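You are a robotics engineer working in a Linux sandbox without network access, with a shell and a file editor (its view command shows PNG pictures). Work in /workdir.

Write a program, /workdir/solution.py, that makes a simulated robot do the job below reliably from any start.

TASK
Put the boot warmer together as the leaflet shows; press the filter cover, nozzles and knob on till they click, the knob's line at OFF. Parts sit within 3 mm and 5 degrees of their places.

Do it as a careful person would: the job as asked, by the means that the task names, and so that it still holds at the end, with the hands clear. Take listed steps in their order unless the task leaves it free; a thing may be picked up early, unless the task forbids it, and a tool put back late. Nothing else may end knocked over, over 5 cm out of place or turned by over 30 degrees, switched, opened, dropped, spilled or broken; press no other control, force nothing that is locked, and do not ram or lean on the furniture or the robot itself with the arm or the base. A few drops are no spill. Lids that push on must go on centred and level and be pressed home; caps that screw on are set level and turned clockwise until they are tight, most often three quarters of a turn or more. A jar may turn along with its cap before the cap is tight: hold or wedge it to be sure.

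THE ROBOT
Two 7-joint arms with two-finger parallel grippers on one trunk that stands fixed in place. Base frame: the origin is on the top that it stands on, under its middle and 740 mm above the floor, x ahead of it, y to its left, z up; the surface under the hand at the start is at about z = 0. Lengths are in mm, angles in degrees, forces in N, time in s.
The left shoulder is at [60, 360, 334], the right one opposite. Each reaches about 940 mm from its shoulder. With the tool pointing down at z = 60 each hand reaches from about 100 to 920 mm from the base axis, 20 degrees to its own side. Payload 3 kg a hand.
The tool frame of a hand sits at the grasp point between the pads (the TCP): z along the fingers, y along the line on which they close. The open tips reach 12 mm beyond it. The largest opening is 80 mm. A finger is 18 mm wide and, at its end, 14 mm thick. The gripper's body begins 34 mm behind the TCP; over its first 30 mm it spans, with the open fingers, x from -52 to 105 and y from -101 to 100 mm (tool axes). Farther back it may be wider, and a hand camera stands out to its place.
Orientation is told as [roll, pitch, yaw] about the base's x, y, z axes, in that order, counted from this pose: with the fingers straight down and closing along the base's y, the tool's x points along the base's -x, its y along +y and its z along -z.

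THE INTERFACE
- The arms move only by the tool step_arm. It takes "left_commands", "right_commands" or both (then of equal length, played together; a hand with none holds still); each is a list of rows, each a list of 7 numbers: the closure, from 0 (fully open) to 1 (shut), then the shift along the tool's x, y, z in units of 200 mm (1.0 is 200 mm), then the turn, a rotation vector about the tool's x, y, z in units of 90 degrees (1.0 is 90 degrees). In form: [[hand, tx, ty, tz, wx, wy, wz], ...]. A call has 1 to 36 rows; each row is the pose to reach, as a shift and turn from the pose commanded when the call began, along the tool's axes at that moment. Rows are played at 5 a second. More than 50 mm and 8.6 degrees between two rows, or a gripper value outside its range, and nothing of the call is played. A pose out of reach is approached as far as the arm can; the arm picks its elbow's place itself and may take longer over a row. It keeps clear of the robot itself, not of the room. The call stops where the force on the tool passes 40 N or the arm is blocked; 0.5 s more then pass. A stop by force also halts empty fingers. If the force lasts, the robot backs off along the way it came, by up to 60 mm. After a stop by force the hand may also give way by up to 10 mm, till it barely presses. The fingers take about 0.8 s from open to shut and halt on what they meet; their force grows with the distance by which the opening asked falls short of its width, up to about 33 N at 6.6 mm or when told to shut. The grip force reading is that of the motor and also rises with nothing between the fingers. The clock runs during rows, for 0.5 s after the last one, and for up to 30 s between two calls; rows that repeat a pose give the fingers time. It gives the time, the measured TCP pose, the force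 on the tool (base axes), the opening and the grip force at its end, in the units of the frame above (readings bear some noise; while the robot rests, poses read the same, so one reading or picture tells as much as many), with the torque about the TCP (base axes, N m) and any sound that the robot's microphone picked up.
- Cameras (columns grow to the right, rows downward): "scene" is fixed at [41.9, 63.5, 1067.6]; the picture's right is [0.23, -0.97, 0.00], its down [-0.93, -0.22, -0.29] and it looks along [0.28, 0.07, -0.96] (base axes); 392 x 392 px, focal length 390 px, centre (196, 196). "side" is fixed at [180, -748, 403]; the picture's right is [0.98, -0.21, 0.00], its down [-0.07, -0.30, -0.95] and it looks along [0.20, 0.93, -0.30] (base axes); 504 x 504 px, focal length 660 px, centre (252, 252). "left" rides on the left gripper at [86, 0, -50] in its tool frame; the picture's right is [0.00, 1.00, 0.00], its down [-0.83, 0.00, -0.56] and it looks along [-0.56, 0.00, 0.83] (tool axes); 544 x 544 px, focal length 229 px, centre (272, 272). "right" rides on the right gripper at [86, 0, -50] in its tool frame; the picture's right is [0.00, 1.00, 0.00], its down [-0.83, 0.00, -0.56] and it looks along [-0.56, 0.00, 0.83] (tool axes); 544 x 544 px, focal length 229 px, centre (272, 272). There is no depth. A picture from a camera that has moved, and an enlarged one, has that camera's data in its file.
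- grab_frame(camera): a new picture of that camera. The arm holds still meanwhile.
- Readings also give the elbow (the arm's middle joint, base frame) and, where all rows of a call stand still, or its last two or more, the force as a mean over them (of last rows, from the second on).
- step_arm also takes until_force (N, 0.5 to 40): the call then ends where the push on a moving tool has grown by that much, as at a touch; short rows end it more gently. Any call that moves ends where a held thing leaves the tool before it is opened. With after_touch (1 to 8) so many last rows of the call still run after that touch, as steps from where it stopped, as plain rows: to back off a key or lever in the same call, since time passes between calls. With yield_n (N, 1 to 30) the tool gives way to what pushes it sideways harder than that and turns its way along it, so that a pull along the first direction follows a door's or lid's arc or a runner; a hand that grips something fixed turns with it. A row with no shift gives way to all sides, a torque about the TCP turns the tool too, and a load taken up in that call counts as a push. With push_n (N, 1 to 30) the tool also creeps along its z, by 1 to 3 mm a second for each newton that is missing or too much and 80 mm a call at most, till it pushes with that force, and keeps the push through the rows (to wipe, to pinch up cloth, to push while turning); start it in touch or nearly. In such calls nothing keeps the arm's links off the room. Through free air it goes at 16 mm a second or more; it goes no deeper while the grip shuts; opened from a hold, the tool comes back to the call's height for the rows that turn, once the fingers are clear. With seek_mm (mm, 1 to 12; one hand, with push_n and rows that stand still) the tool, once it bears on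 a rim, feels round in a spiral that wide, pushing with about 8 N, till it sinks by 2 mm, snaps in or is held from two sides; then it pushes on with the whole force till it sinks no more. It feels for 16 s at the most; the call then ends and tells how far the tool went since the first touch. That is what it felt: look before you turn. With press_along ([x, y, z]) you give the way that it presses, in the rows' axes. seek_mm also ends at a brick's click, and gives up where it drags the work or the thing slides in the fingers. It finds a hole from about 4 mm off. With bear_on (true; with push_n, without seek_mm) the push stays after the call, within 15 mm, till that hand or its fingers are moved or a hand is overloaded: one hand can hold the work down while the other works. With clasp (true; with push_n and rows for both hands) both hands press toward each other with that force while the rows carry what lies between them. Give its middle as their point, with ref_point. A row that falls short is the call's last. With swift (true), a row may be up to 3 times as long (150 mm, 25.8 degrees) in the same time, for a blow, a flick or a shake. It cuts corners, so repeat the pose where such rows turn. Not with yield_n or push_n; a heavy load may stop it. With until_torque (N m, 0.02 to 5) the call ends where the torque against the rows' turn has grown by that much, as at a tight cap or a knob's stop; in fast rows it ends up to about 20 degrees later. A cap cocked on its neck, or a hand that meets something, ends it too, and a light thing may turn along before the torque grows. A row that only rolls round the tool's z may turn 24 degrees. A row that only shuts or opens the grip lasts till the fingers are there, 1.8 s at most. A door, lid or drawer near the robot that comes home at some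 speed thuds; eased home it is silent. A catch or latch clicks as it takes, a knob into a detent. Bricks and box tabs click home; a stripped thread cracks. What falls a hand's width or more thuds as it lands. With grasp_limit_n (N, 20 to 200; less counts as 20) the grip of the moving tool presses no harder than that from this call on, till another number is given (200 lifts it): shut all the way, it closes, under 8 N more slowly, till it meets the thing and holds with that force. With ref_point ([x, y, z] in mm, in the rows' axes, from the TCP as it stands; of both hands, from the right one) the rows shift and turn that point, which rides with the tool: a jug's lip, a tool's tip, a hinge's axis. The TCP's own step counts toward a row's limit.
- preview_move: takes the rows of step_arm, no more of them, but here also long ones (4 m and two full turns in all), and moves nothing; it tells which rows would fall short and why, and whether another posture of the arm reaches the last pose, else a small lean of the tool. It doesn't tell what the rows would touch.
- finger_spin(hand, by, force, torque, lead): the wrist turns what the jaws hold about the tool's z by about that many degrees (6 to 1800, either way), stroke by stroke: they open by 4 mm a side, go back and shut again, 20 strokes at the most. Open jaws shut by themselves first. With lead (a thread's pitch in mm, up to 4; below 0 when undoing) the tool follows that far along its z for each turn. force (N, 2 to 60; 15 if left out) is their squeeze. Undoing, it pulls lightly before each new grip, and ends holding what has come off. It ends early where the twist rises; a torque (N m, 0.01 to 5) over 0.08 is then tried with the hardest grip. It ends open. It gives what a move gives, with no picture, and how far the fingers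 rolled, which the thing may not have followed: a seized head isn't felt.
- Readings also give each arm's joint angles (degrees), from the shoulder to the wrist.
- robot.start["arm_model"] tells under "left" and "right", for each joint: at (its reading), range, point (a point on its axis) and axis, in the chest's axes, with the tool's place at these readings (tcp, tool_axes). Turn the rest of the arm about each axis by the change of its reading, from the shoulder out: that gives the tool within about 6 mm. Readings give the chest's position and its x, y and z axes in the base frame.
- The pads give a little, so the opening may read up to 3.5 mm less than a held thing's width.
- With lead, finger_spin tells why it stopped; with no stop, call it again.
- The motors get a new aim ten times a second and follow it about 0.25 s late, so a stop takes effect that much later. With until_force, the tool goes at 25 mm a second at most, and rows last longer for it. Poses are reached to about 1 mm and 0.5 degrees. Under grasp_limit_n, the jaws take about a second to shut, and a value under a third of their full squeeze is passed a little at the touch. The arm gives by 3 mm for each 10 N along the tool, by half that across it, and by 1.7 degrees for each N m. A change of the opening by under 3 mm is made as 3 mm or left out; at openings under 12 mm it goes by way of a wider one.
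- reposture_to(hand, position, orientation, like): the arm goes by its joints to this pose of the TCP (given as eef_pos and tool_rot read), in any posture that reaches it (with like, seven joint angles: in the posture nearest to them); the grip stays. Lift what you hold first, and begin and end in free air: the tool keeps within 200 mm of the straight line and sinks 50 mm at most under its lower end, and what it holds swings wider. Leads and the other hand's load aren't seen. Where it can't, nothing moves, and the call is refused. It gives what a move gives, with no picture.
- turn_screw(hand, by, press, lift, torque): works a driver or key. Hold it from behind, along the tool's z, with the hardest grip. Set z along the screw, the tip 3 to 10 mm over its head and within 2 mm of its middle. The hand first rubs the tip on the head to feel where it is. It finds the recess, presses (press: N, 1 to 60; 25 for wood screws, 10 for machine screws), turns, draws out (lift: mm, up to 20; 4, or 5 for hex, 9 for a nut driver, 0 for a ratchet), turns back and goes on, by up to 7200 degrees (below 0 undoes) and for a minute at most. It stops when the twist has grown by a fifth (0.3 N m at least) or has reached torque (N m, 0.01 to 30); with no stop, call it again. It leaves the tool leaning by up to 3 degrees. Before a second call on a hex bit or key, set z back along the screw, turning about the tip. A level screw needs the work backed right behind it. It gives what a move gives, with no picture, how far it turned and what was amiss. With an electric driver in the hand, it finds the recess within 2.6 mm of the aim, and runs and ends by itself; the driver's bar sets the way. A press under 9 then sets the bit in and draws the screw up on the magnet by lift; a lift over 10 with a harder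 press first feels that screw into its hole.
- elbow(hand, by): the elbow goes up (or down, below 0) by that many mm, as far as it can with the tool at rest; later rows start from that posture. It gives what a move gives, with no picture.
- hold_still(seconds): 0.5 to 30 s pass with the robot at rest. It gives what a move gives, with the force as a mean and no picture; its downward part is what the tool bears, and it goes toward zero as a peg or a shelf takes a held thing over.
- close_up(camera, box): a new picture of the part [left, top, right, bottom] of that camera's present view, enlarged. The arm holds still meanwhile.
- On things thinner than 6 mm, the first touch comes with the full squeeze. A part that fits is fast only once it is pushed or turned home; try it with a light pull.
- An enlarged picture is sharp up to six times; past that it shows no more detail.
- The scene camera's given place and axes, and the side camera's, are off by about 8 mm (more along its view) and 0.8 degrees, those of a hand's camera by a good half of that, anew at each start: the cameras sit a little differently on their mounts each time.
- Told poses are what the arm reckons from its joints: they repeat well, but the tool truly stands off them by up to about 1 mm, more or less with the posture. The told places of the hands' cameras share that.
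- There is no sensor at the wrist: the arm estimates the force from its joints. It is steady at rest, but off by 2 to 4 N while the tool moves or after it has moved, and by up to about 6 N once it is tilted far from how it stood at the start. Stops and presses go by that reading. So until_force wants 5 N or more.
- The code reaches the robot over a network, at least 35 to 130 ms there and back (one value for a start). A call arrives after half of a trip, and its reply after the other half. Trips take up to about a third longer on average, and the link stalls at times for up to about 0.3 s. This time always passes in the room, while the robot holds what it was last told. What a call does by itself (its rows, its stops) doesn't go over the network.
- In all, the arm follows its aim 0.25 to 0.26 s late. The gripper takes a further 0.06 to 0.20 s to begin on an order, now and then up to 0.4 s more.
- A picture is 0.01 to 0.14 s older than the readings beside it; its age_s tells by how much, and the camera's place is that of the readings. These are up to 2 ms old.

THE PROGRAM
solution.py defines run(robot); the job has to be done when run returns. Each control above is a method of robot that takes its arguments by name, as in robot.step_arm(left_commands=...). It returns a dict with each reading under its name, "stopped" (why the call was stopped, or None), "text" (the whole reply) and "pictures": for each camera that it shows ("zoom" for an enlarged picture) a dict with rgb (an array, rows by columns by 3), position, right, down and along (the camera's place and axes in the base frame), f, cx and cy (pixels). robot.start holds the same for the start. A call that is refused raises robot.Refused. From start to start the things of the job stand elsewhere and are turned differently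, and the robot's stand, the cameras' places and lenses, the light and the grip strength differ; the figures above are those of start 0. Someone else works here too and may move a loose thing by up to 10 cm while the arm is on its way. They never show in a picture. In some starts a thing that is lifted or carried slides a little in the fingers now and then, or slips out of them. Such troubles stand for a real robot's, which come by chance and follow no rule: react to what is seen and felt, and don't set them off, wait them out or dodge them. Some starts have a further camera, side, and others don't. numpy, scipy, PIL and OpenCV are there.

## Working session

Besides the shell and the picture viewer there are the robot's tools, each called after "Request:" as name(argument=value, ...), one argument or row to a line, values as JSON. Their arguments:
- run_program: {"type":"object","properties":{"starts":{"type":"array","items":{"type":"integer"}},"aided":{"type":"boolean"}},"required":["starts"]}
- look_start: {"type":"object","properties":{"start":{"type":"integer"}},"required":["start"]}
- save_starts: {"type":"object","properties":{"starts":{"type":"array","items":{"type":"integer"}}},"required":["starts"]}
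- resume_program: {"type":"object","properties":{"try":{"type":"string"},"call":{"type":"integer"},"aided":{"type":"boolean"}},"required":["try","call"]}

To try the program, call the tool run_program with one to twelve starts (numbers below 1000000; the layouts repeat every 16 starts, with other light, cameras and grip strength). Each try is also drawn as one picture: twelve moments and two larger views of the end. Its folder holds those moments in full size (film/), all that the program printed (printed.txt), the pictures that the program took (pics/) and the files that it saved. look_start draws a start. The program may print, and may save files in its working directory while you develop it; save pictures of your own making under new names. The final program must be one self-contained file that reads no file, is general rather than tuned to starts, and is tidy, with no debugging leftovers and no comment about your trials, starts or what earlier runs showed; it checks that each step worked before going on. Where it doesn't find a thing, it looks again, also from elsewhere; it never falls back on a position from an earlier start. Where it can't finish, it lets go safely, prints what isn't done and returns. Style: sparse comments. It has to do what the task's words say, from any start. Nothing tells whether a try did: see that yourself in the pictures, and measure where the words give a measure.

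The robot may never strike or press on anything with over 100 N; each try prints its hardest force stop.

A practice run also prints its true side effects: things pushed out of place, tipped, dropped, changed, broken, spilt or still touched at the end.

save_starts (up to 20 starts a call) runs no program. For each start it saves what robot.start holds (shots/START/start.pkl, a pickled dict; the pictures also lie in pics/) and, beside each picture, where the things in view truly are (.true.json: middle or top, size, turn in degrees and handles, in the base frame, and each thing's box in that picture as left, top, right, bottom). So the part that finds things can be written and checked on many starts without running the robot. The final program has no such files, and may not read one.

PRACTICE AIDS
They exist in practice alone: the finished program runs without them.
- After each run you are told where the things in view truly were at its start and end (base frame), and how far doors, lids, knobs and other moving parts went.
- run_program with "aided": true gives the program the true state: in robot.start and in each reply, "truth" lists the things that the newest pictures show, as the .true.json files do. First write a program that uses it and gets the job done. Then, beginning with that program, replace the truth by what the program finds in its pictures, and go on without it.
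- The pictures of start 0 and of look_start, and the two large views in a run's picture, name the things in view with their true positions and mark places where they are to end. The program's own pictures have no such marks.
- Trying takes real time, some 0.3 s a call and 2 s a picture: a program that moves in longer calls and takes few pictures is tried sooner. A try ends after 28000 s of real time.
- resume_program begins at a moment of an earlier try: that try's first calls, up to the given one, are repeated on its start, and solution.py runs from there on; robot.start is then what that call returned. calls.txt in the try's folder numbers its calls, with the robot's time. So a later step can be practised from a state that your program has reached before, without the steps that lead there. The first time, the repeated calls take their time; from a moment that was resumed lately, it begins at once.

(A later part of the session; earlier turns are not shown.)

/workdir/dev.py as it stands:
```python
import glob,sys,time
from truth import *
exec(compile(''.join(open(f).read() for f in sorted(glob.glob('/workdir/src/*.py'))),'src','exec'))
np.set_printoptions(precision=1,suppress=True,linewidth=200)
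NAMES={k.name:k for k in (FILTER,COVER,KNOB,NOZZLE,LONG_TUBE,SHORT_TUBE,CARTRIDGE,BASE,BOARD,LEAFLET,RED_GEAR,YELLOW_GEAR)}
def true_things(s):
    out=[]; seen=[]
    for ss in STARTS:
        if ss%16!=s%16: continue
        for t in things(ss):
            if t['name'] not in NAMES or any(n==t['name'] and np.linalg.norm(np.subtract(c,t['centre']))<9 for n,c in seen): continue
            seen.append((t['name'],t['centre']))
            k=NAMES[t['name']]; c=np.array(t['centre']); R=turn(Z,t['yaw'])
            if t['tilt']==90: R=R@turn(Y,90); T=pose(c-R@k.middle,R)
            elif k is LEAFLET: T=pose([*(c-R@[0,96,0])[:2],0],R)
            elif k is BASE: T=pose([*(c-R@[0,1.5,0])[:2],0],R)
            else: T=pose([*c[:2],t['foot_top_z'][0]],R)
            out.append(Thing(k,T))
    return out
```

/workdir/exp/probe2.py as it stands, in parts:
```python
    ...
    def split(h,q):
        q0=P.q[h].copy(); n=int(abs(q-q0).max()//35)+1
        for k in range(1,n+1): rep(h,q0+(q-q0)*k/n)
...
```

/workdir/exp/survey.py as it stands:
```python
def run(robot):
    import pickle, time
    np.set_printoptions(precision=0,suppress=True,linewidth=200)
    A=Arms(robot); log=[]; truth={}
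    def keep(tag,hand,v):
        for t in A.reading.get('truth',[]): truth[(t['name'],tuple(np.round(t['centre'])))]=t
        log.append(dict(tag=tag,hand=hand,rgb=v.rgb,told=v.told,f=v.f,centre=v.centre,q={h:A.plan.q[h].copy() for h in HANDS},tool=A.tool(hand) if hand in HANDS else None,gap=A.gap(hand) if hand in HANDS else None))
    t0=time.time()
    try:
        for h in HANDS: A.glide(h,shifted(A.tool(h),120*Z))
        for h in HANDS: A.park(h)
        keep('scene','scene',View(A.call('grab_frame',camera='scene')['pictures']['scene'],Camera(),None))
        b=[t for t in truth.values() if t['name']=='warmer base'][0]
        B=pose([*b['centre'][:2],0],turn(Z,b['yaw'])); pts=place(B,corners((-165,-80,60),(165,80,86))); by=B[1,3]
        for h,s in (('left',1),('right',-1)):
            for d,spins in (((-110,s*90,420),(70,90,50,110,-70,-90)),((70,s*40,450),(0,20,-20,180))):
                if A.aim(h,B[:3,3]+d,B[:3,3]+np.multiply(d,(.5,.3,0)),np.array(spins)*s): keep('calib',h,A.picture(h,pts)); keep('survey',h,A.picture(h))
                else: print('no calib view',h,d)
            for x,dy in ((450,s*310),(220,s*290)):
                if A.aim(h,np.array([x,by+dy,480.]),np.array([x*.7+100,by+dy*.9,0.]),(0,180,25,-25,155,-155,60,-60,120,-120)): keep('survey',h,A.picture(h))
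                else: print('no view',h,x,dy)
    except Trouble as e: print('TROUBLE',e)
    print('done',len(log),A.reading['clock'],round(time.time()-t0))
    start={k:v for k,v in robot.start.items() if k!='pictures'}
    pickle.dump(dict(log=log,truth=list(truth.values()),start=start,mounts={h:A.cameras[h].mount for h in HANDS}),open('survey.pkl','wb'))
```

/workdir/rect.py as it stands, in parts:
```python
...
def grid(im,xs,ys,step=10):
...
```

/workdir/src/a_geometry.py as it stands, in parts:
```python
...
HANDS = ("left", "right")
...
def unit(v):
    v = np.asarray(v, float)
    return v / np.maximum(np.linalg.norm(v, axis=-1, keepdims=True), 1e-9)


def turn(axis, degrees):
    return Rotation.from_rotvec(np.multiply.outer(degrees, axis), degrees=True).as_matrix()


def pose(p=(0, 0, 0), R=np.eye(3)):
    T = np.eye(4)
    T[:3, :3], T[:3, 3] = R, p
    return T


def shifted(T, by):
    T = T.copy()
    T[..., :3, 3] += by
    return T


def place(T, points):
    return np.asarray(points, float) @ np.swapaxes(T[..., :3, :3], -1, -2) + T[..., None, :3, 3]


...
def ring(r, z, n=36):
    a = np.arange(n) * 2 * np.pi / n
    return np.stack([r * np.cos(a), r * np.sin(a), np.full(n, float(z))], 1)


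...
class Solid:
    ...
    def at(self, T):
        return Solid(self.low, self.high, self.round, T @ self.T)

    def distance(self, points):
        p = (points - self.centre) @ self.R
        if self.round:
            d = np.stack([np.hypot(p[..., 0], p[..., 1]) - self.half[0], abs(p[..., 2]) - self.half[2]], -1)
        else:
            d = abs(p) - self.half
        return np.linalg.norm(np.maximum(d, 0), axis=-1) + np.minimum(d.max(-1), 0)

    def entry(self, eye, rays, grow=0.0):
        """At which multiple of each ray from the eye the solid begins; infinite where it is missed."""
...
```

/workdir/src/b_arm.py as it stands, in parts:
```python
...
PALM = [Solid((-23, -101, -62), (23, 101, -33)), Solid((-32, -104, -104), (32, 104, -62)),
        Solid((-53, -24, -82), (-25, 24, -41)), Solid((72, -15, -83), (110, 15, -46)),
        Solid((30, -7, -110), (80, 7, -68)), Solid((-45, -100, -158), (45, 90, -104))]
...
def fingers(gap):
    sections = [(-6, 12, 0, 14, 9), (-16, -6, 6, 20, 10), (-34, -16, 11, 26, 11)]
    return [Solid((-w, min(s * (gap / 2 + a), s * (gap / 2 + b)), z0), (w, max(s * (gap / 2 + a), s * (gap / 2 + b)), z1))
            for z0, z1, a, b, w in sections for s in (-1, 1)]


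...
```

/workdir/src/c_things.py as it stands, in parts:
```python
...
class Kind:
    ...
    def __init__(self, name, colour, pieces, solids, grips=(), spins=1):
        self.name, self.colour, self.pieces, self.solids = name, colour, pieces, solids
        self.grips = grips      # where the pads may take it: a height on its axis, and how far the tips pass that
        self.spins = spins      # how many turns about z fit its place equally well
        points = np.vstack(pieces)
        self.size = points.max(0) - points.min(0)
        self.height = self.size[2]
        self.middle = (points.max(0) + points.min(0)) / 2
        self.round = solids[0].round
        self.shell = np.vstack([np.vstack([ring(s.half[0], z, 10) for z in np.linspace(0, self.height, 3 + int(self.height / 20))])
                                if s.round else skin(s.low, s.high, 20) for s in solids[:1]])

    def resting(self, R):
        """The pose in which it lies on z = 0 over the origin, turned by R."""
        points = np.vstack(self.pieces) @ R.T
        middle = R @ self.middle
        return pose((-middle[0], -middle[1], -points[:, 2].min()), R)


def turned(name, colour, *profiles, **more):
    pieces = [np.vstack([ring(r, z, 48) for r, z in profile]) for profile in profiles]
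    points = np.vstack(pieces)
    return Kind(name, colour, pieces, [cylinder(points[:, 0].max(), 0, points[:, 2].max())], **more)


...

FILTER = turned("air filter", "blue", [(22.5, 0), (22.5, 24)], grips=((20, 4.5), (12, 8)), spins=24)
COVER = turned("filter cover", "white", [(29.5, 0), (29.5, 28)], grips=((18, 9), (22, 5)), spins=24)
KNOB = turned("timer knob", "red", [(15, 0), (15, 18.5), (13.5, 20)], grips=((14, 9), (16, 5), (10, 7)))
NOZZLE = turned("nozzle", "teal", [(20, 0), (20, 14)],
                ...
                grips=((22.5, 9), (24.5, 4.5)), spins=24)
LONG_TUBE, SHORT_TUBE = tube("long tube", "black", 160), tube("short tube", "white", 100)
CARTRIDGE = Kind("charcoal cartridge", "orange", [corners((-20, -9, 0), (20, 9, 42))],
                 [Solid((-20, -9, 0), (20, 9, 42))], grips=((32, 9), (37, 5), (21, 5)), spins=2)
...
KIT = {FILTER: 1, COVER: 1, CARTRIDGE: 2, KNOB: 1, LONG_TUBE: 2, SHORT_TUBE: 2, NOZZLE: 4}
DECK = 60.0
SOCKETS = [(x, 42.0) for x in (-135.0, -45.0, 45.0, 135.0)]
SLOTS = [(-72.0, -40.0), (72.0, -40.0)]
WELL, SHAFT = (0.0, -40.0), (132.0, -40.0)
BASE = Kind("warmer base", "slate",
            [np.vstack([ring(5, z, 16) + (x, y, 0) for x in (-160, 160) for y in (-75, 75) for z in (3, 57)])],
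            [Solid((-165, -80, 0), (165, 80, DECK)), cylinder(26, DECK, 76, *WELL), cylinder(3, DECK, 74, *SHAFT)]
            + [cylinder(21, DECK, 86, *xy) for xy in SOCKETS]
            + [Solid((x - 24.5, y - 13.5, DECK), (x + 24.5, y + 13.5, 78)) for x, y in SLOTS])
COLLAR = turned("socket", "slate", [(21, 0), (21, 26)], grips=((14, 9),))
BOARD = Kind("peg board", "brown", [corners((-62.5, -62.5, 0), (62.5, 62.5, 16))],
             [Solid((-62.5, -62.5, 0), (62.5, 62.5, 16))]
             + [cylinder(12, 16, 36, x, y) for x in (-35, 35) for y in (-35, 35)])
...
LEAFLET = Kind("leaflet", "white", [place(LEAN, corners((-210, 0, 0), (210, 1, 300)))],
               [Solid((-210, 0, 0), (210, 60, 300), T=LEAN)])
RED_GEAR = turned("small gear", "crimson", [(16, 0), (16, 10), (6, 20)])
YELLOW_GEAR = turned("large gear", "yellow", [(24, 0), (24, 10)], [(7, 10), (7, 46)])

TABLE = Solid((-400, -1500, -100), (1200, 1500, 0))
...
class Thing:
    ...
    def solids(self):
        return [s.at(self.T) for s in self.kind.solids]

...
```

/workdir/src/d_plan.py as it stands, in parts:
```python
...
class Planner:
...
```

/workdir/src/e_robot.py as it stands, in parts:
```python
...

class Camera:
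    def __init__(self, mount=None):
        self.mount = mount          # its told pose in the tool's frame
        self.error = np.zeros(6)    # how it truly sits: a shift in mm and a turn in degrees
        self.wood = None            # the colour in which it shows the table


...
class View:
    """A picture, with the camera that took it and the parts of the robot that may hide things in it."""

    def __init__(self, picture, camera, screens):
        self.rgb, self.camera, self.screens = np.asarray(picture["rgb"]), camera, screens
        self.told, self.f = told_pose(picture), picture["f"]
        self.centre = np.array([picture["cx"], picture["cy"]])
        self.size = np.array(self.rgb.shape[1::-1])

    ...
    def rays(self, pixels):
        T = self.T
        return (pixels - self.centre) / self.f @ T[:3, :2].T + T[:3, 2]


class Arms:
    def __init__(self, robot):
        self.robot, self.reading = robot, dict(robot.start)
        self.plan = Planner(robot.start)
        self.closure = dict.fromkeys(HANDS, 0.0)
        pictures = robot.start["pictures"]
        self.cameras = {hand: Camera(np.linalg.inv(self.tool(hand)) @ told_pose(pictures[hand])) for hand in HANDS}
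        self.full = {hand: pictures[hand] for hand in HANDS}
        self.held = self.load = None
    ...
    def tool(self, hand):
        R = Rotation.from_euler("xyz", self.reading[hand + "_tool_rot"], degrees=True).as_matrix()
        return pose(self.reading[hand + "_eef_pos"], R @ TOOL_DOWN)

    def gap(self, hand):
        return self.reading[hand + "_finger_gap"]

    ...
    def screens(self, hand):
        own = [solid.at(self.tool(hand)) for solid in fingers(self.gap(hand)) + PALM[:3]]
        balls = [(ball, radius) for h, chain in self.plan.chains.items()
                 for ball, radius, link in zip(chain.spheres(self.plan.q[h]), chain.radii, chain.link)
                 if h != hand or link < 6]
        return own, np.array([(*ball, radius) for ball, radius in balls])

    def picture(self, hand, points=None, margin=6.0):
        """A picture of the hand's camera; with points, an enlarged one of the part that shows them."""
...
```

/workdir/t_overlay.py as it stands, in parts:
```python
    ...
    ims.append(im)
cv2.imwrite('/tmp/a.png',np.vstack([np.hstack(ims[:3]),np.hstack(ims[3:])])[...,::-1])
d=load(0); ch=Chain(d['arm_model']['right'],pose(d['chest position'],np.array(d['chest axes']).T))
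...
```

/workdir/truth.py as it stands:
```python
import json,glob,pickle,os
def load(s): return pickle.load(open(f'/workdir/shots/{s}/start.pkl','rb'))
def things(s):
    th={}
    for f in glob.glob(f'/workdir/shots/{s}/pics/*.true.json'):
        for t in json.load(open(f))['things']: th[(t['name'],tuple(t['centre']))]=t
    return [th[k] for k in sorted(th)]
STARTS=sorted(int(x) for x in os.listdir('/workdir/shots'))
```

```bash
cd /workdir
cat > sv.py <<'EOF'
from dev import *
import pickle
FILES={int(f.split('start')[1].split('/')[0]):f for f in sorted(glob.glob('/workdir/runs/02[012]_start*/survey.pkl'))}
class FakeRobot:
    Refused=RuntimeError
def as_things(truth):
    out=[]
    for t in truth:
        if t['name'] not in NAMES: continue
        k=NAMES[t['name']]; c=np.array(t['centre'],float); R=turn(Z,t['yaw'])
        if t['tilt']==90: R=R@turn(Y,90); T=pose(c-R@k.middle,R)
        elif k is LEAFLET: T=pose([*(c-R@[0,96,0])[:2],0],R)
        elif k is BASE: T=pose([*(c-R@[0,1.5,0])[:2],0],R)
        else: T=pose([*c[:2],t['foot_top_z'][0]],R)
        if not any(o.kind is k and np.linalg.norm(o.T[:3,3]-T[:3,3])<6 for o in out): out.append(Thing(k,T))
    return out
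def survey(s):
    D=pickle.load(open(FILES[s],'rb')); A=Arms.__new__(Arms); A.plan=Planner(D['start']); A.reading=dict(D['start'])
    A.cameras={h:Camera(D['mounts'][h]) for h in HANDS}; A.cameras['scene']=Camera(); V={'scene':[],'calib':[],'survey':[]}
    for l in D['log']:
        A.plan.q=l['q']; h=l['hand']
        if h in HANDS: A.tool=lambda _: l['tool']; A.gap=lambda _: l['gap']
        T=l['told']; pic=dict(rgb=l['rgb'],position=T[:3,3],right=T[:3,0],down=T[:3,1],along=T[:3,2],f=l['f'],cx=l['centre'][0],cy=l['centre'][1])
        v=View(pic,A.cameras[h],A.screens(h)); v.hand=h; V[l['tag']].append(v)
    return A,V,as_things(D['truth'])
def sheet(ims,cols,out='/tmp/a.png',size=None):
    ims=[cv2.resize(np.ascontiguousarray(i),(size,size),interpolation=cv2.INTER_AREA) if size else i for i in ims]
    while len(ims)%cols: ims.append(np.zeros_like(ims[0]))
    cv2.imwrite(out,np.vstack([np.hstack(ims[i:i+cols]) for i in range(0,len(ims),cols)])[...,::-1])
EOF
python3 - <<'EOF'
p='src/e_robot.py'; s=open(p).read()
s=s.replace("""        own = [solid.at(self.tool(hand)) for solid in fingers(self.gap(hand)) + PALM[:3]]
        balls""","""        own = [solid.at(self.tool(hand)) for solid in fingers(self.gap(hand)) + PALM[:2]] if hand in HANDS else []
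        balls""")
open(p,'w').write(s)
EOF
cat > t_stat.py <<'EOF'
from sv import *
import matplotlib; matplotlib.use('Agg'); import matplotlib.pyplot as plt
def tones(rgb):
    L=np.log(cv2.GaussianBlur(rgb.astype(np.float32),(0,0),.7)+3); return np.stack([L[...,0]-L[...,1],L[...,2]-L[...,1],L.mean(-1)],-1)
S={}
for s in sorted(FILES):
    A,V,TH=survey(s); row=[]
    for v in V['survey']+V['scene']:
        t=tones(v.rgb); g=np.stack(np.meshgrid(np.arange(0,v.size[0],2),np.arange(0,v.size[1],2)),-1).reshape(-1,2)+.5
        t=t[::2,::2].reshape(-1,3); r=v.rays(g); e=v.T[:3,3]; P=e-r*(e[2]/np.minimum(r[:,2],-1e-3))[:,None]
        free=np.ones(len(g),bool)
        for so in v.screens[0]: free&=np.isinf(so.entry(e,r,3))
        m=free&(P[:,0]>80)&(P[:,0]<600)&(abs(t[:,0]-.2)<.2)&(t[:,1]<-.15)&(t[:,1]>-.55)&(t[:,0]-t[:,1]>.35)
        w=np.median(t[m],0); row.append(w)
        near=np.array([np.min([so.entry(e,r,4) for so in th.solids],0) for th in TH])
        for i,th in enumerate(TH):
            k=free&(near.argmin(0)==i)&np.isfinite(th.solids[0].entry(e,r,-7 if th.kind is not CARTRIDGE else -5))
            S.setdefault(th.kind.name,[]).append(t[k]-w)
        k=free&np.isinf(near.min(0))&(P[:,0]>140)&(P[:,0]<460)&(abs(P[:,1]-[x for x in TH if x.kind is BASE][0].T[1,3])<330)
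        S.setdefault('wood',[]).append(t[k]-w)
    row=np.array(row); print(s,'L',row[:4].mean(0).round(2).tolist(),np.ptp(row[:4],axis=0).round(2).tolist(),'R',row[4:8].mean(0).round(2).tolist(),np.ptp(row[4:8],axis=0).round(2).tolist(),'S',row[8].round(2).tolist(), round(V['survey'][0].f),round(V['survey'][4].f))
fig,ax=plt.subplots(1,2,figsize=(17,8.5)); rng=np.random.default_rng(0)
cols={'wood':'tan','warmer base':'slategray','long tube':'k','short tube':'violet','filter cover':'pink','leaflet':None,'charcoal cartridge':'orange','air filter':'b','nozzle':'c','timer knob':'r','small gear':'darkred','large gear':'y','peg board':'saddlebrown'}
for n,c in cols.items():
    if c is None: continue
    d=np.vstack(S[n]); d=d[rng.integers(len(d),size=2500)]; ax[0].plot(d[:,0],d[:,1],'.',ms=1.5,color=c); ax[1].plot(d[:,0]-d[:,1],d[:,2],'.',ms=1.5,color=c)
for a in ax: a.grid()
plt.tight_layout(); plt.savefig('/tmp/a.png',dpi=90)
EOF
export OMP_NUM_THREADS=1; python3 t_stat.py 2>&1 | sed 's/\([0-9]\.[0-9][0-9]\)[0-9]*/\1/g'
```

```text
Traceback (most recent call last):
  File "/workdir/t_stat.py", line 2, in <module>
    import matplotlib; matplotlib.use('Agg'); import matplotlib.pyplot as plt
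    ^^^^^^^^^^^^^^^^^
ModuleNotFoundError: No module named 'matplotlib'
```

```bash
cd /workdir && python3 - <<'EOF'
s=open('t_stat.py').read()
s=s.replace("import matplotlib; matplotlib.use('Agg'); import matplotlib.pyplot as plt\n","")
i=s.index("fig,ax=")
s=s[:i]+'''rng=np.random.default_rng(0)
cols={'wood':(210,180,140),'warmer base':(112,128,144),'long tube':(0,0,0),'short tube':(238,100,238),'filter cover':(255,170,190),'charcoal cartridge':(255,150,0),'air filter':(0,0,255),'nozzle':(0,190,190),'timer knob':(255,0,0),'small gear':(110,0,0),'large gear':(200,200,0),'peg board':(139,69,19)}
a=np.full((800,800,3),255,np.uint8); b=a.copy()
for k in np.arange(-2,2.1,.5):
    for im,sx in ((a,250),(b,180)):
        cv2.line(im,(int(400+k*sx),0),(int(400+k*sx),800),(220,220,220)); cv2.putText(im,str(k),(int(400+k*sx),790),0,.4,(0,0,0))
        cv2.line(im,(0,int(400-k*sx)),(800,int(400-k*sx)),(220,220,220)); cv2.putText(im,str(k),(0,int(400-k*sx)),0,.4,(0,0,0))
for n,c in cols.items():
    d=np.vstack(S[n]); print(n,np.percentile(d,[5,50,95],axis=0).T.round(2).tolist()); d=d[rng.integers(len(d),size=2500)]
    for u,v,y in d: cv2.circle(a,(int(400+u*250),int(400-v*250)),1,c); cv2.circle(b,(int(400+(u-v)*180),int(400-y*180)),1,c)
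sheet([a,b],2)
'''
open('t_stat.py','w').write(s)
EOF
export OMP_NUM_THREADS=1; python3 t_stat.py 2>&1 | sed 's/\([0-9]\.[0-9][0-9]\)[0-9]*/\1/g'
```

```text
1 L [0.17, -0.27, 4.71] [0.00, 0.01, 0.17] R [0.20, -0.28, 4.92] [0.00, 0.01, 0.14] S [0.18, -0.28, 4.78] 229 229
2 L [0.18, -0.27, 4.92] [0.00, 0.01, 0.12] R [0.18, -0.28, 4.92] [0.00, 0.00, 0.09] S [0.15, -0.25, 5.0] 229 229
3 L [0.18, -0.30, 4.86] [0.00, 0.02, 0.14] R [0.18, -0.30, 4.88] [0.00, 0.00, 0.14] S [0.18, -0.31, 5.19] 229 229
4 L [0.15, -0.23, 4.78] [0.0, 0.00, 0.15] R [0.15, -0.25, 4.76] [0.00, 0.00, 0.17] S [0.15, -0.23, 4.73] 229 229
5 L [0.15, -0.25, 4.80] [0.0, 0.01, 0.09] R [0.18, -0.31, 4.88] [0.00, 0.01, 0.25] S [0.15, -0.30, 4.80] 229 229
6 L [0.17, -0.23, 4.88] [0.0, 0.00, 0.07] R [0.18, -0.25, 5.01] [0.00, 0.00, 0.10] S [0.20, -0.27, 4.96] 229 229
7 L [0.18, -0.31, 4.80] [0.00, 0.02, 0.11] R [0.20, -0.31, 4.84] [0.00, 0.00, 0.20] S [0.17, -0.28, 4.96] 229 229
8 L [0.17, -0.23, 4.73] [0.00, 0.00, 0.05] R [0.18, -0.23, 4.67] [0.00, 0.00, 0.15] S [0.15, -0.23, 4.80] 229 229
9 L [0.20, -0.33, 4.65] [0.00, 0.01, 0.18] R [0.17, -0.30, 4.76] [0.00, 0.01, 0.14] S [0.20, -0.31, 4.80] 229 229
10 L [0.23, -0.34, 4.88] [0.0, 0.00, 0.10] R [0.15, -0.30, 4.86] [0.00, 0.00, 0.12] S [0.18, -0.30, 4.90] 229 229
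11 L [0.23, -0.34, 4.76] [0.00, 0.00, 0.14] R [0.23, -0.34, 4.88] [0.00, 0.00, 0.17] S [0.15, -0.30, 4.90] 229 229
12 L [0.18, -0.23, 4.55] [0.00, 0.02, 0.15] R [0.14, -0.25, 4.55] [0.0, 0.00, 0.31] S [0.15, -0.23, 4.75] 229 229
13 L [0.20, -0.27, 4.84] [0.00, 0.01, 0.15] R [0.17, -0.27, 4.94] [0.00, 0.01, 0.02] S [0.17, -0.28, 4.92] 229 229
14 L [0.20, -0.31, 4.80] [0.00, 0.01, 0.18] R [0.17, -0.31, 4.86] [0.00, 0.00, 0.07] S [0.18, -0.33, 4.80] 229 229
15 L [0.25, -0.33, 4.76] [0.00, 0.01, 0.12] R [0.11, -0.27, 4.63] [0.05, 0.00, 0.20] S [0.14, -0.27, 4.86] 229 229
16 L [0.20, -0.37, 4.82] [0.00, 0.02, 0.23] R [0.18, -0.34, 4.86] [0.00, 0.01, 0.07] S [0.23, -0.34, 4.94] 229 229
wood [[-0.04, -0.0, 0.03], [-0.05, 0.01, 0.07], [-0.42, -0.0, 0.26]]
warmer base [[-0.22, -0.17, -0.13], [0.28, 0.32, 0.38], [-1.76, -0.66, -0.24]]
long tube [[-0.25, -0.06, 0.05], [0.01, 0.18, 0.34], [-2.83, -1.31, -0.65]]
short tube [[-0.16, -0.11, -0.02], [0.05, 0.2, 0.26], [-1.02, -0.01, 0.4]]
filter cover [[-0.17, -0.14, -0.05], [0.11, 0.24, 0.28], [-0.52, 0.12, 0.46]]
charcoal cartridge [[0.23, 0.44, 0.53], [-0.77, -0.45, -0.11], [-1.2, -0.55, -0.0]]
air filter [[-0.72, -0.64, -0.56], [0.75, 0.84, 0.89], [-1.17, -0.42, -0.14]]
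nozzle [[-1.04, -0.87, -0.41], [0.12, 0.29, 0.33], [-1.07, -0.28, 0.11]]
timer knob [[0.16, 0.66, 0.93], [-0.17, 0.16, 0.26], [-1.27, -0.32, 0.19]]
small gear [[0.13, 0.66, 1.14], [-0.21, 0.1, 0.24], [-1.3, -0.45, 0.14]]
large gear [[-0.01, 0.08, 0.22], [-1.37, -0.6, -0.0], [-0.83, -0.07, 0.2]]
peg board [[0.09, 0.16, 0.24], [-0.17, -0.02, 0.09], [-1.03, -0.49, -0.25]]
```

View /tmp/a.png

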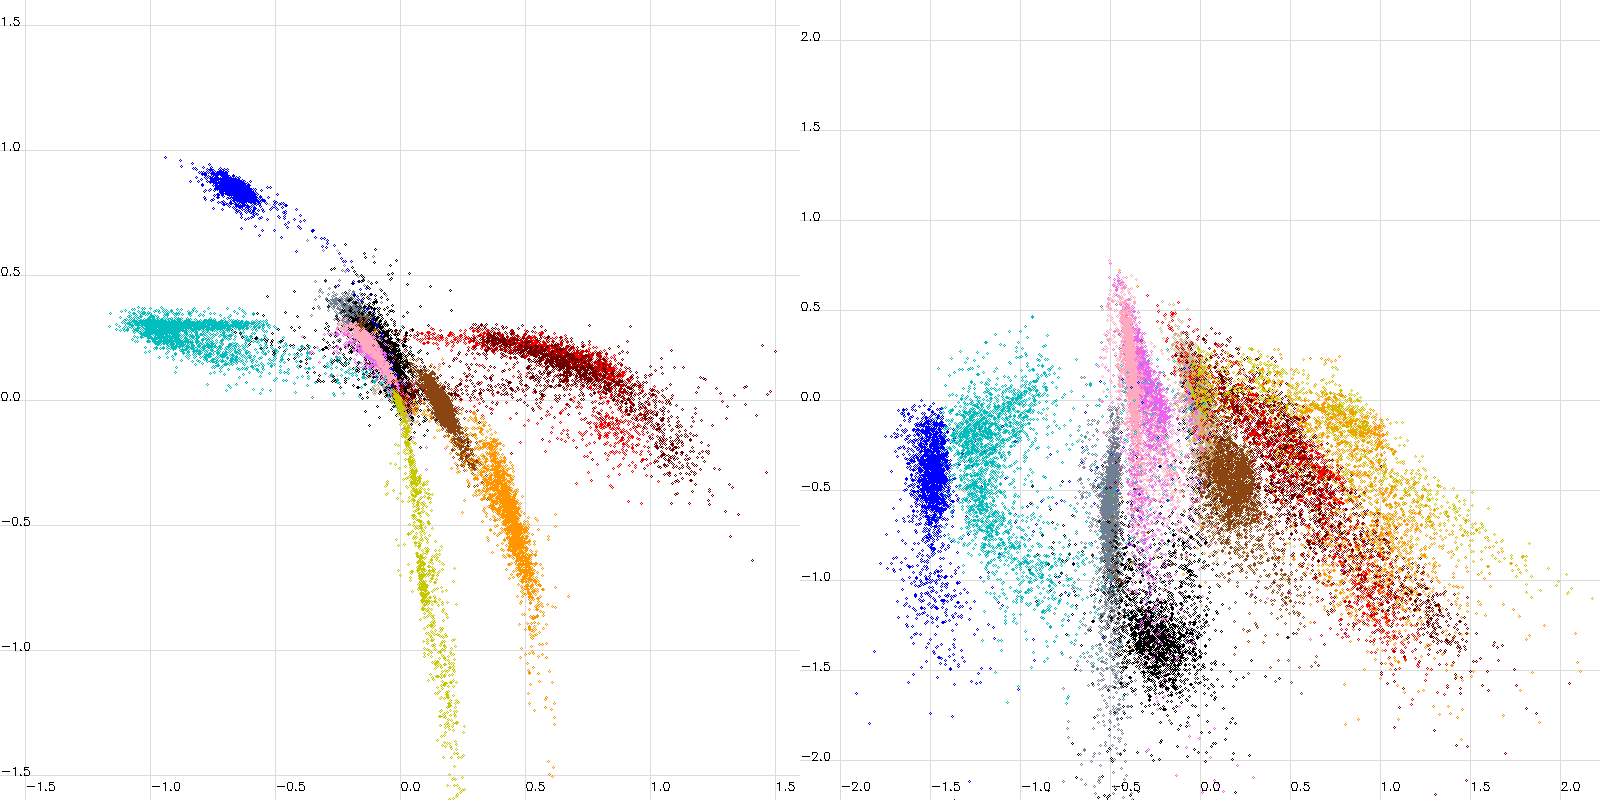

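```bash
cd /workdir && git init -q 2>/dev/null; mv src/e_robot.py src/f_robot.py && python3 - <<'EOF'
p='src/f_robot.py'; s=open(p).read()
i=s.index("class Camera:"); j=s.index("class Arms:")
s=s[:i]+s[j:]
open(p,'w').write(s)
p='src/c_things.py'; s=open(p).read()
s=s.replace('''        self.name, self.colour, self.pieces, self.solids = name, colour, pieces, solids
''','''        self.name, self.colour, self.solids = name, colour, solids
        self.pieces = pieces    # convex sets of points that together give its outline
''')
s=s.replace('''            [np.vstack([ring(5, z, 16) + (x, y, 0) for x in (-160, 160) for y in (-75, 75) for z in (3, 57)])],''',
'''            [np.vstack([ring(5, z, 16) + (x, y, 0) for x in (-160, 160) for y in (-75, 75) for z in (3, 57)])]
            + [np.vstack([ring(21, z) + (*xy, 0) for z in (DECK, 86)]) for xy in SOCKETS],''')
i=s.index("RED_GEAR = "); j=s.index("\nTABLE = ")
s=s[:i]+s[j:]
open(p,'w').write(s)
p='dev.py'; s=open(p).read()
s=s.replace("NAMES={","RED_GEAR = turned('small gear', 'red', [(16, 0), (16, 10), (6, 20)]); YELLOW_GEAR = turned('large gear', 'yellow', [(24, 0), (24, 10)], [(7, 10), (7, 46)])\nNAMES={")
open(p,'w').write(s)
EOF
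cat > src/e_vision.py <<'EOF'
# ---------------------------------------------------------------- pictures

# Log ratios of red and of blue to green, and log brightness, all against the table's wood; then their spreads.
PALETTE = {"wood": (0.0, 0.0, -0.1, 0.035, 0.045, 0.35), "brown": (0.16, -0.03, -0.5, 0.045, 0.09, 0.25),
           "white": (-0.12, 0.22, 0.1, 0.04, 0.06, 0.38), "slate": (-0.175, 0.325, -0.8, 0.035, 0.04, 0.5),
           "black": (-0.07, 0.18, -1.5, 0.08, 0.11, 0.45), "orange": (0.43, -0.46, -0.55, 0.09, 0.2, 0.45),
           "red": (0.7, 0.13, -0.35, 0.24, 0.14, 0.55), "blue": (-0.64, 0.84, -0.45, 0.13, 0.13, 0.6),
           "teal": (-0.85, 0.27, -0.35, 0.2, 0.09, 0.6), "yellow": (0.1, -0.75, -0.1, 0.07, 0.3, 0.4)}
LABEL = {name: number for number, name in enumerate([*PALETTE, "hidden"])}


class Camera:
    def __init__(self, mount=None):
        self.mount = mount          # its told pose in the tool's frame
        self.error = np.zeros(6)    # how it truly sits: a shift in mm and a turn in degrees
        self.wood = np.array([0.19, -0.29, 4.8])


def nudge(offset):
    return pose(offset[:3], Rotation.from_rotvec(offset[3:], degrees=True).as_matrix())


def told_pose(picture):
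    axes = np.array([picture["right"], picture["down"], picture["along"]]).T
    return pose(picture["position"], Rotation.from_matrix(axes).as_matrix())


def sample(image, pixels):
    grid = (pixels - 0.5).astype(np.float32).reshape(len(pixels), -1, 2)
    values = cv2.remap(image, grid, None, cv2.INTER_LINEAR, borderMode=cv2.BORDER_REPLICATE)
    return values.reshape(pixels.shape[:-1] + image.shape[2:])


class View:
    """A picture, with the camera that took it and the robot's own solids and spheres as they stood."""

    def __init__(self, picture, camera, hand=(), arms=np.zeros((0, 4))):
        self.rgb, self.camera, self.hand, self.arms = np.float32(picture["rgb"]), camera, hand, arms
        self.told, self.f = told_pose(picture), picture["f"]
        self.centre = np.array([picture["cx"], picture["cy"]])
        self.size = np.array(self.rgb.shape[1::-1])

    @property
    def T(self):
        return self.told @ nudge(self.camera.error)

    def project(self, points):
        T = self.T
        p = (points - T[:3, 3]) @ T[:3, :3]
        return self.centre + self.f * p[..., :2] / np.maximum(p[..., 2:], 1.0)

    def rays(self, pixels):
        T = self.T
        return (pixels - self.centre) / self.f @ T[:3, :2].T + T[:3, 2]

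    def coarse_rays(self):
        axes = [(np.arange(n // 4) + 0.5) * n / (n // 4) for n in self.size]
        return self.rays(np.stack(np.meshgrid(*axes), -1))

    def behind_robot(self, rays):
        eye = self.T[:3, 3]
        near = np.linalg.norm(self.arms[:, :3] - eye, axis=1) < self.arms[:, 3] + 10
        centres, radii = self.arms[~near, :3] - eye, self.arms[~near, 3]
        along = unit(rays) @ centres.T
        hidden = ((along > 0) & ((centres ** 2).sum(1) - along ** 2 < radii ** 2)).any(-1)
        return hidden | covered(eye, rays, self.hand, 1.5)

    def shows(self, points, solids, margin=4.0):
        """Which of the points are in the picture, with neither the robot nor the solids before them."""
        eye, pixels = self.T[:3, 3], self.project(points)
        inside = ((pixels > margin) & (pixels < self.size - margin)).all(-1) & ((points - eye) @ self.T[:3, 2] > 15)
        return inside & ~covered(eye, points - eye, [*solids, *self.hand], 1.5, 1.0)

    @functools.cached_property
    def tones(self):
        r, g, b = np.moveaxis(np.log(cv2.GaussianBlur(self.rgb, (0, 0), 0.7) + 3), -1, 0)
        return np.stack([r - g, b - g, (r + g + b) / 3], -1)

    def balance(self):
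        """Learns from this picture how its camera shows the table."""
        tones = self.tones[::3, ::3].reshape(-1, 3)
        tones = tones[(abs(tones[:, :2] - (0.19, -0.32)) < 0.17).all(1) & (tones[:, 0] - tones[:, 1] > 0.3)]
        for _ in range(3):
            if len(tones) < self.size.prod() / 150:
                break
            self.camera.wood = np.median(tones, 0)
            tones = tones[np.linalg.norm(tones[:, :2] - self.camera.wood[:2], axis=1) < 0.07]
        return self

    @functools.cached_property
    def shares(self):
        """How well each pixel fits each colour of the palette, as shares of 1."""
        tones = self.tones - np.float32(self.camera.wood)
        fits = [(1 + (((tones - entry[:3]) / entry[3:]) ** 2).sum(-1) / 8) ** -5.5 / entry[3:].prod() ** 0.5
                for entry in np.float32(list(PALETTE.values()))]
        return np.array(fits) / np.sum(fits, 0)

    def likeness(self, colour):
        shares = self.shares[LABEL[colour]]
        return shares + self.shares[LABEL["black"]] if colour == "slate" else shares

    def enlarged(self, mask):
        return cv2.resize(np.float32(mask), tuple(map(int, self.size))) > 0.3

    @functools.cached_property
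    def labels(self):
        return np.uint8(np.where(self.enlarged(self.behind_robot(self.coarse_rays())), LABEL["hidden"], self.shares.argmax(0)))


def covered(eye, rays, solids, grow=0.0, within=np.inf):
    hit = np.zeros(rays.shape[:-1], bool)
    for solid in solids:
        hit |= solid.entry(eye, rays, grow) < within
    return hit


def solids_of(things, *but):
    return [solid for thing in things if thing not in but for solid in thing.solids]


# ---------------------------------------------------------------- fitting shapes to edges

class Edges:
    """Edge points of a thing in its own frame, and the pixels at which a view shows them."""

    def __init__(self, view, points, pixels, normals, scale, sought):
        self.view, self.points, self.pixels, self.normals = view, points, pixels, normals
        self.scale, self.sought = scale, sought

    def misses(self, T):
        return ((self.view.project(place(T, self.points)) - self.pixels) * self.normals).sum(1) / self.scale


def profiles(image, pixels, normals, offsets):
    across = normals[:, None, ::-1] * (1, -1)
    lines = pixels[:, None] + offsets[:, None] * normals[:, None]
    return np.mean([sample(image, lines + side * across) for side in (-1.2, 0, 1.2)], 0)


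def summits(values, offsets):
    """Where each row of values peaks, and how high; 0 where that is at an end."""
    rows, best = np.arange(len(values)), values[:, 1:-1].argmax(1) + 1
    a, b, c = (values[rows, best + k] for k in (-1, 0, 1))
    shift = np.clip(0.5 * (a - c) / np.minimum(a - 2 * b + c, -1e-9), -1, 1)
    return offsets[best] + shift * (offsets[1] - offsets[0]), np.where((b >= a) & (b >= c), b, 0)


def outline(view, pieces, T, count):
    """Points spread along the outline of the convex pieces, and its outward normals in the picture."""
    hulls, points, normals = [], [], []
    for piece in pieces:
        pixels = view.project(place(T, piece))
        order = cv2.convexHull(np.float32(pixels), clockwise=False, returnPoints=False).ravel()
        hulls.append(np.float32(pixels[order]))
        sides = np.roll(pixels[order], -1, 0) - pixels[order]
        lengths = np.r_[0, np.linalg.norm(sides, axis=1).cumsum()]
        spacing = max(lengths[-1] / count, 2.0) if len(hulls) == 1 else spacing
        side, part = np.divmod(np.interp(np.arange(spacing / 2, lengths[-1], spacing), lengths, np.arange(len(lengths))), 1)
        side = side.astype(int)
        start, end = piece[order][side], np.roll(piece[order], -1, 0)[side]
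        points.append(start + part[:, None] * (end - start))
        normals.append(unit(sides[side][:, ::-1] * (1, -1)))
    owner = np.repeat(np.arange(len(pieces)), [len(p) for p in points])
    points, normals = np.vstack(points), np.vstack(normals)
    beyond = view.project(place(T, points)) + 1.5 * normals
    free = np.array([all(k == own or cv2.pointPolygonTest(hull, tuple(pixel), False) < 0 for k, hull in enumerate(hulls))
                     for own, pixel in zip(owner, beyond)], bool)
    return points[free], normals[free]


def outline_edges(view, thing, solids, reach):
    """Looks within reach (mm) of the thing's expected outline for where its colour ends."""
    T, kind = thing.T, thing.kind
    points, normals = outline(view, kind.pieces, T, 160 if kind.size.max() > 90 else 70)
    keep = view.shows(place(T, points), solids)
    points, normals = points[keep], normals[keep]
    if not len(points):
        return None
    pixels = view.project(place(T, points))
    scale = view.f / ((place(T, points) - view.T[:3, 3]) @ view.T[:3, 2])
    width, span = np.clip(0.8 * scale.mean(), 1.2, 4), np.clip(reach * scale.mean(), 2, 90)
    offsets = np.arange(-span - 2 * width, span + 2 * width + 0.1, 0.5)
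    likeness = profiles(view.likeness(kind.colour), pixels, normals, offsets)
    fall = -gaussian_filter1d(likeness, 2 * width, order=1, mode="nearest") * 5 * width
    rough, height = summits(fall * (1 - 0.4 * (offsets / offsets[-1]) ** 2), offsets)
    pixels = pixels + rough[:, None] * normals
    near = np.arange(-3.5, 3.6, 0.5)
    slope = gaussian_filter1d(profiles(view.rgb, pixels, normals, near), 1.5, axis=1, order=1, mode="nearest")
    fine, contrast = summits(np.linalg.norm(slope, axis=2) * (1 - (near / 6) ** 2), near)
    pixels = pixels + np.where(contrast > 1, fine, 0)[:, None] * normals
    found = (height > 0.3) & (abs(rough) <= span + width)
    return Edges(view, points[found], pixels[found], normals[found], scale[found], len(points))


@functools.lru_cache(None)
def base_rims():
    """Edges of the light rims on the base, and the direction in which the light side lies from each."""
    points, ways = [], []
    circles = [(xy, r, z) for xy in SOCKETS for r, z in ((-20.9, 86), (16.4, 84.4))]
    for xy, r, z in circles + [(WELL, 23.1, 75.5), (WELL, -25.9, 75.5), (SHAFT, -2.3, 73.3)]:
        way = ring(1, 0, 48 if abs(r) > 5 else 16)
        points.append(abs(r) * way + (*xy, z))
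        ways.append(np.sign(r) * way)
    for xy, (a, b, sign), side in itertools.product(SLOTS, ((20.7, 9.7, 1), (24.4, 13.4, -1)), (-1, 1)):
        for way, middle, along, count in ((Y, b * Y, 0.85 * a * X, 14), (X, a * X, 0.7 * b * Y, 7)):
            points.append((*xy, 78) + side * middle + np.linspace(-along, along, count))
            ways.append(np.tile(sign * side * way, (count, 1)))
    return np.vstack(points), np.vstack(ways)


def rim_edges(view, base, solids, reach):
    points, ways = base_rims()
    keep = view.shows(place(base.T, points), solids)
    points, ways = points[keep], ways[keep]
    if not len(points):
        return None
    pixels, lighter, onward = (view.project(place(base.T, points + 0.1 * way)) for way in (0, ways, np.cross(Z, ways)))
    normals = unit((onward - pixels)[:, ::-1] * (1, -1))
    normals *= np.sign(((lighter - pixels) * normals).sum(1))[:, None]
    scale = view.f / ((place(base.T, points) - view.T[:3, 3]) @ view.T[:3, 2])
    span = np.clip(reach * scale.mean(), 2, 60) + 1
    offsets = np.arange(-span, span + 0.1, 0.5)
    light = profiles(np.log(view.rgb.mean(2) + 10), pixels, normals, offsets)
    rise = gaussian_filter1d(light, np.clip(0.4 * scale.mean(), 1.5, 3), order=1, mode="nearest")
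    shift, height = summits(rise, offsets)
    found = height > 0.008
    return Edges(view, points[found], (pixels + shift[:, None] * normals)[found], normals[found], scale[found], len(points))


def adjust(thing, measure, move, leeway, reaches):
    """Fits the offsets that `move` applies to the edges that `measure` finds, in ever narrower searches.

    Returns the share of the edge points sought that agree, and their number."""
    leeway, offsets = np.array(leeway, float), np.zeros(len(leeway))
    for reach in reaches:
        edges = [e for e in measure(reach) if e is not None]
        slack = max(reach / 4, 0.2)

        def misfit(offsets):
            move(offsets)
            misses = np.concatenate([e.misses(thing.T) for e in edges] + [[]]) / slack
            return np.r_[np.sign(misses) * np.sqrt(np.log1p(misses ** 2)), 2 * offsets / leeway]

        offsets = least_squares(misfit, offsets, x_scale=leeway, diff_step=None, max_nfev=12).x
        move(offsets)
    good = sum((abs(e.misses(thing.T)) < np.maximum(0.5, 0.8 / e.scale)).sum() for e in edges)
    return good / max(sum(e.sought for e in edges), 1), good


def slider(thing):
    """Moves the thing over the top that it stands on."""
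    start, middle = thing.T, thing.middle

    def move(offsets):
        spin = offsets[2] if len(offsets) > 2 else 0.0
        thing.T = pose(middle + (*offsets[:2], 0), turn(Z, spin)) @ shifted(start, -middle)
    return move


def settle(thing, views, things, reaches=(7, 4, 2, 1.2)):
    """Fits the place of a resting thing to its outline."""
    solids = solids_of(things, thing)
    leeway = [10, 10] + [10] * (not thing.kind.round or abs(thing.T[2, 2]) < 0.9)
    return adjust(thing, lambda reach: [outline_edges(v, thing, solids, reach) for v in views], slider(thing), leeway, reaches)


def settle_base(base, views, things, reaches=(2.5, 1.5, 1, 0.7), leeway=(10, 10, 3)):
    solids = solids_of(things, base)
    return adjust(base, lambda reach: [rim_edges(v, base, solids, reach) for v in views], slider(base), leeway, reaches)


def calibrate(base, views):
    """Fits the base's place together with how the cameras of the views sit on their mounts."""
    cameras = list({id(view.camera): view.camera for view in views}.values())

    def stage(measure, reaches):
        slide, errors = slider(base), [camera.error for camera in cameras]

        def move(offsets):
            slide(offsets[:3])
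            for camera, error, more in zip(cameras, errors, offsets[3:].reshape(-1, 6)):
                camera.error = error + more

        leeway = [30, 30, 5] + [5, 5, 5, 0.5, 0.5, 0.5] * len(cameras)
        return adjust(base, lambda reach: [measure(v, base, [], reach) for v in views], move, leeway, reaches)[0]

    stage(outline_edges, (30, 18, 10, 5, 3))
    fits = []
    start, errors = base.T, [camera.error for camera in cameras]
    for flip in (0, 180):
        base.T = start @ pose(R=turn(Z, flip))
        for camera, error in zip(cameras, errors):
            camera.error = error
        fits.append((stage(rim_edges, (3, 2, 1.5, 1, 1)), base.T, [camera.error for camera in cameras]))
    share, base.T, errors = max(fits, key=lambda fit: fit[0])
    for camera, error in zip(cameras, errors):
        camera.error = error
    return share


# ---------------------------------------------------------------- finding things

CELL = 4.0
GRID = np.stack(np.meshgrid(np.arange(-40, 740, CELL), np.arange(-800, 1100, CELL), 0.0), -1)[:, :, 0]


class Chart:
    """What a set of views says about the space over the table, leaving out what known things account for."""

    def __init__(self, views, fixtures):
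        self.views, self.labels = views, [view.labels.copy() for view in views]
        self.rays = [view.coarse_rays() for view in views]
        self.wood = np.any([self.layer(k, 0.0) == LABEL["wood"] for k in range(len(views))], 0)
        self.board = np.any([self.layer(k, 16.0) == LABEL["brown"] for k in range(len(views))], 0)
        patches = cv2.morphologyEx(np.uint8(self.wood), cv2.MORPH_OPEN, np.ones((7, 7), np.uint8))
        self.table = np.zeros_like(patches)
        if patches.any():
            cv2.fillConvexPoly(self.table, cv2.convexHull(cv2.findNonZero(patches)), 1)
        self.account_for([solid for solid in fixtures if solid is not TABLE], PALETTE.keys() - {"wood"})

    def layer(self, k, z):
        view = self.views[k]
        T = view.T
        lens = np.array([[view.f, 0, view.centre[0] - 0.5], [0, view.f, view.centre[1] - 0.5], [0, 0, 1]])
        plane = lens @ T[:3, :3].T @ np.array([CELL * X, CELL * Y, GRID[0, 0] + z * Z - T[:3, 3]]).T
        labels = cv2.warpPerspective(self.labels[k], plane, GRID.shape[1::-1], borderValue=LABEL["hidden"],
                                     flags=cv2.INTER_NEAREST | cv2.WARP_INVERSE_MAP)
        ahead = (GRID[0] - T[:3, 3] + z * Z) @ T[:3, 2] + (GRID[:, :1, 1] - GRID[0, 0, 1]) * T[1, 2]
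        return np.where(ahead > 20, labels, LABEL["hidden"])

    def account_for(self, solids, colours):
        for view, rays, labels in zip(self.views, self.rays, self.labels):
            mask = view.enlarged(covered(view.T[:3, 3], rays, solids, 2.0))
            labels[mask & np.isin(labels, [LABEL[colour] for colour in colours])] = LABEL["hidden"]

    def add(self, thing):
        if thing.kind is LEAFLET:
            self.account_for(thing.solids, PALETTE)
        elif thing.kind is not BOARD:
            self.account_for(thing.solids, {thing.kind.colour, *["black"] * (thing.kind is BASE)})

    def votes(self, colour, z):
        """From 1 where all views show the colour at this height, to -1 where all see through to the table."""
        worth = np.zeros(len(LABEL), np.float32)
        worth[[LABEL["wood"], LABEL["brown"]]] = -1
        worth[LABEL["black"]] = colour == "slate"
        worth[LABEL[colour]] = 1
        layers = np.array([self.layer(k, z) for k in range(len(self.views))])
        seen = np.float32(layers != LABEL["hidden"]).sum(0)
        return worth[layers].sum(0) / np.maximum(seen, 0.4 * len(layers))

    def candidates(self, kind, stances, things):
        """The poses, each one of the stances shifted over the table or the peg board, that fit the views best."""
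        votes, found = functools.lru_cache(None)(lambda z: self.votes(kind.colour, z)), []
        for floor, ground, allowed in self.floors(kind, things):
            for stance in stances:
                solid = kind.solids[0].at(stance)
                top, half = place(stance, kind.pieces[0])[:, 2].max(), int((solid.reach + 30) / CELL)
                top = max(top, place(stance, kind.pieces[-1])[:, 2].max()) if kind in KIT else top
                steps = np.arange(-half, half + 1) * CELL
                patch = np.stack(np.meshgrid(steps, steps, 0.0), -1)[:, :, 0]
                heights = np.round(top * np.array([0.3, 0.7] if top < 70 else [0.12, 0.37, 0.62, 0.87]))
                depths = [solid.distance(patch + z * Z) for z in heights]
                score = np.mean([mean_over(votes(z + floor), depth < -2) for z, depth in zip(heights, depths)], 0)
                halo = solid.distance(patch + min(top / 2, 16) * Z)
                score += 0.4 * (mean_over(np.float32(ground), (halo > 4) & (halo < 13)) - 0.8)
                score[~allowed] = -1
                for _ in range(3):
                    cell = np.unravel_index(score.argmax(), score.shape)
                    found.append((score[cell], shifted(stance, GRID[cell] + floor * Z)))
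                    cv2.circle(score, tuple(map(int, cell[::-1])), 7, -1, -1)
        return sorted(found, key=lambda entry: -entry[0])

    def floors(self, kind, things):
        on_board = np.zeros_like(self.wood)
        for board in [thing for thing in things if thing.kind is BOARD and kind in KIT]:
            on_board = board.solids[0].distance(GRID + 8 * Z) < 1
            yield 16.0, self.wood | self.board, on_board
        yield 0.0, self.wood | self.board, (self.table > 0) & ~on_board


def mean_over(image, mask):
    rows, columns = np.nonzero(mask)
    margin = min(rows.min(), columns.min(), len(mask) - 1 - rows.max(), len(mask) - 1 - columns.max())
    kernel = np.float32(mask[margin:len(mask) - margin, margin:len(mask) - margin])
    return cv2.filter2D(image, -1, kernel / kernel.sum(), borderType=cv2.BORDER_CONSTANT)


def stances(kind, yaws, R=np.eye(3)):
    return [kind.resting(turn(Z, yaw) @ R) for yaw in yaws]


EOF
python3 - <<'EOF'
p='/workdir/sv.py'; s=open(p).read()
s=s.replace("v=View(pic,A.cameras[h],A.screens(h)); v.hand=h;","v=View(pic,A.cameras[h],*A.screens(h)); v.name=h; v.u8=l['rgb']\n        if l['tag']!='calib': v.balance()\n       ")
s+='''
PAINT=np.array([(210,180,140),(139,69,19),(255,255,255),(112,128,160),(0,0,0),(255,140,0),(255,0,0),(0,0,255),(0,190,190),(230,230,0),(255,0,255)],np.uint8)
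'''
open(p,'w').write(s)
p='/workdir/src/f_robot.py'; s=open(p).read()
s=s.replace("camera, screens)","camera, *screens)")
open(p,'w').write(s)
EOF
cat > t_lab.py <<'EOF'
from sv import *
ims=[]
for s,k in ((7,2),(7,3),(13,1),(12,4),(9,3),(15,6)):
    A,V,TH=survey(s); v=V['survey'][k]; t=time.time(); L=v.labels; print(time.time()-t); ims+=[v.u8,PAINT[L]]
sheet(ims,4,size=450)
EOF
export OMP_NUM_THREADS=1; python3 t_lab.py
```

```text
0.14138412475585938
0.11476302146911621
0.09615230560302734
0.09490203857421875
0.08957409858703613
0.09764337539672852
```

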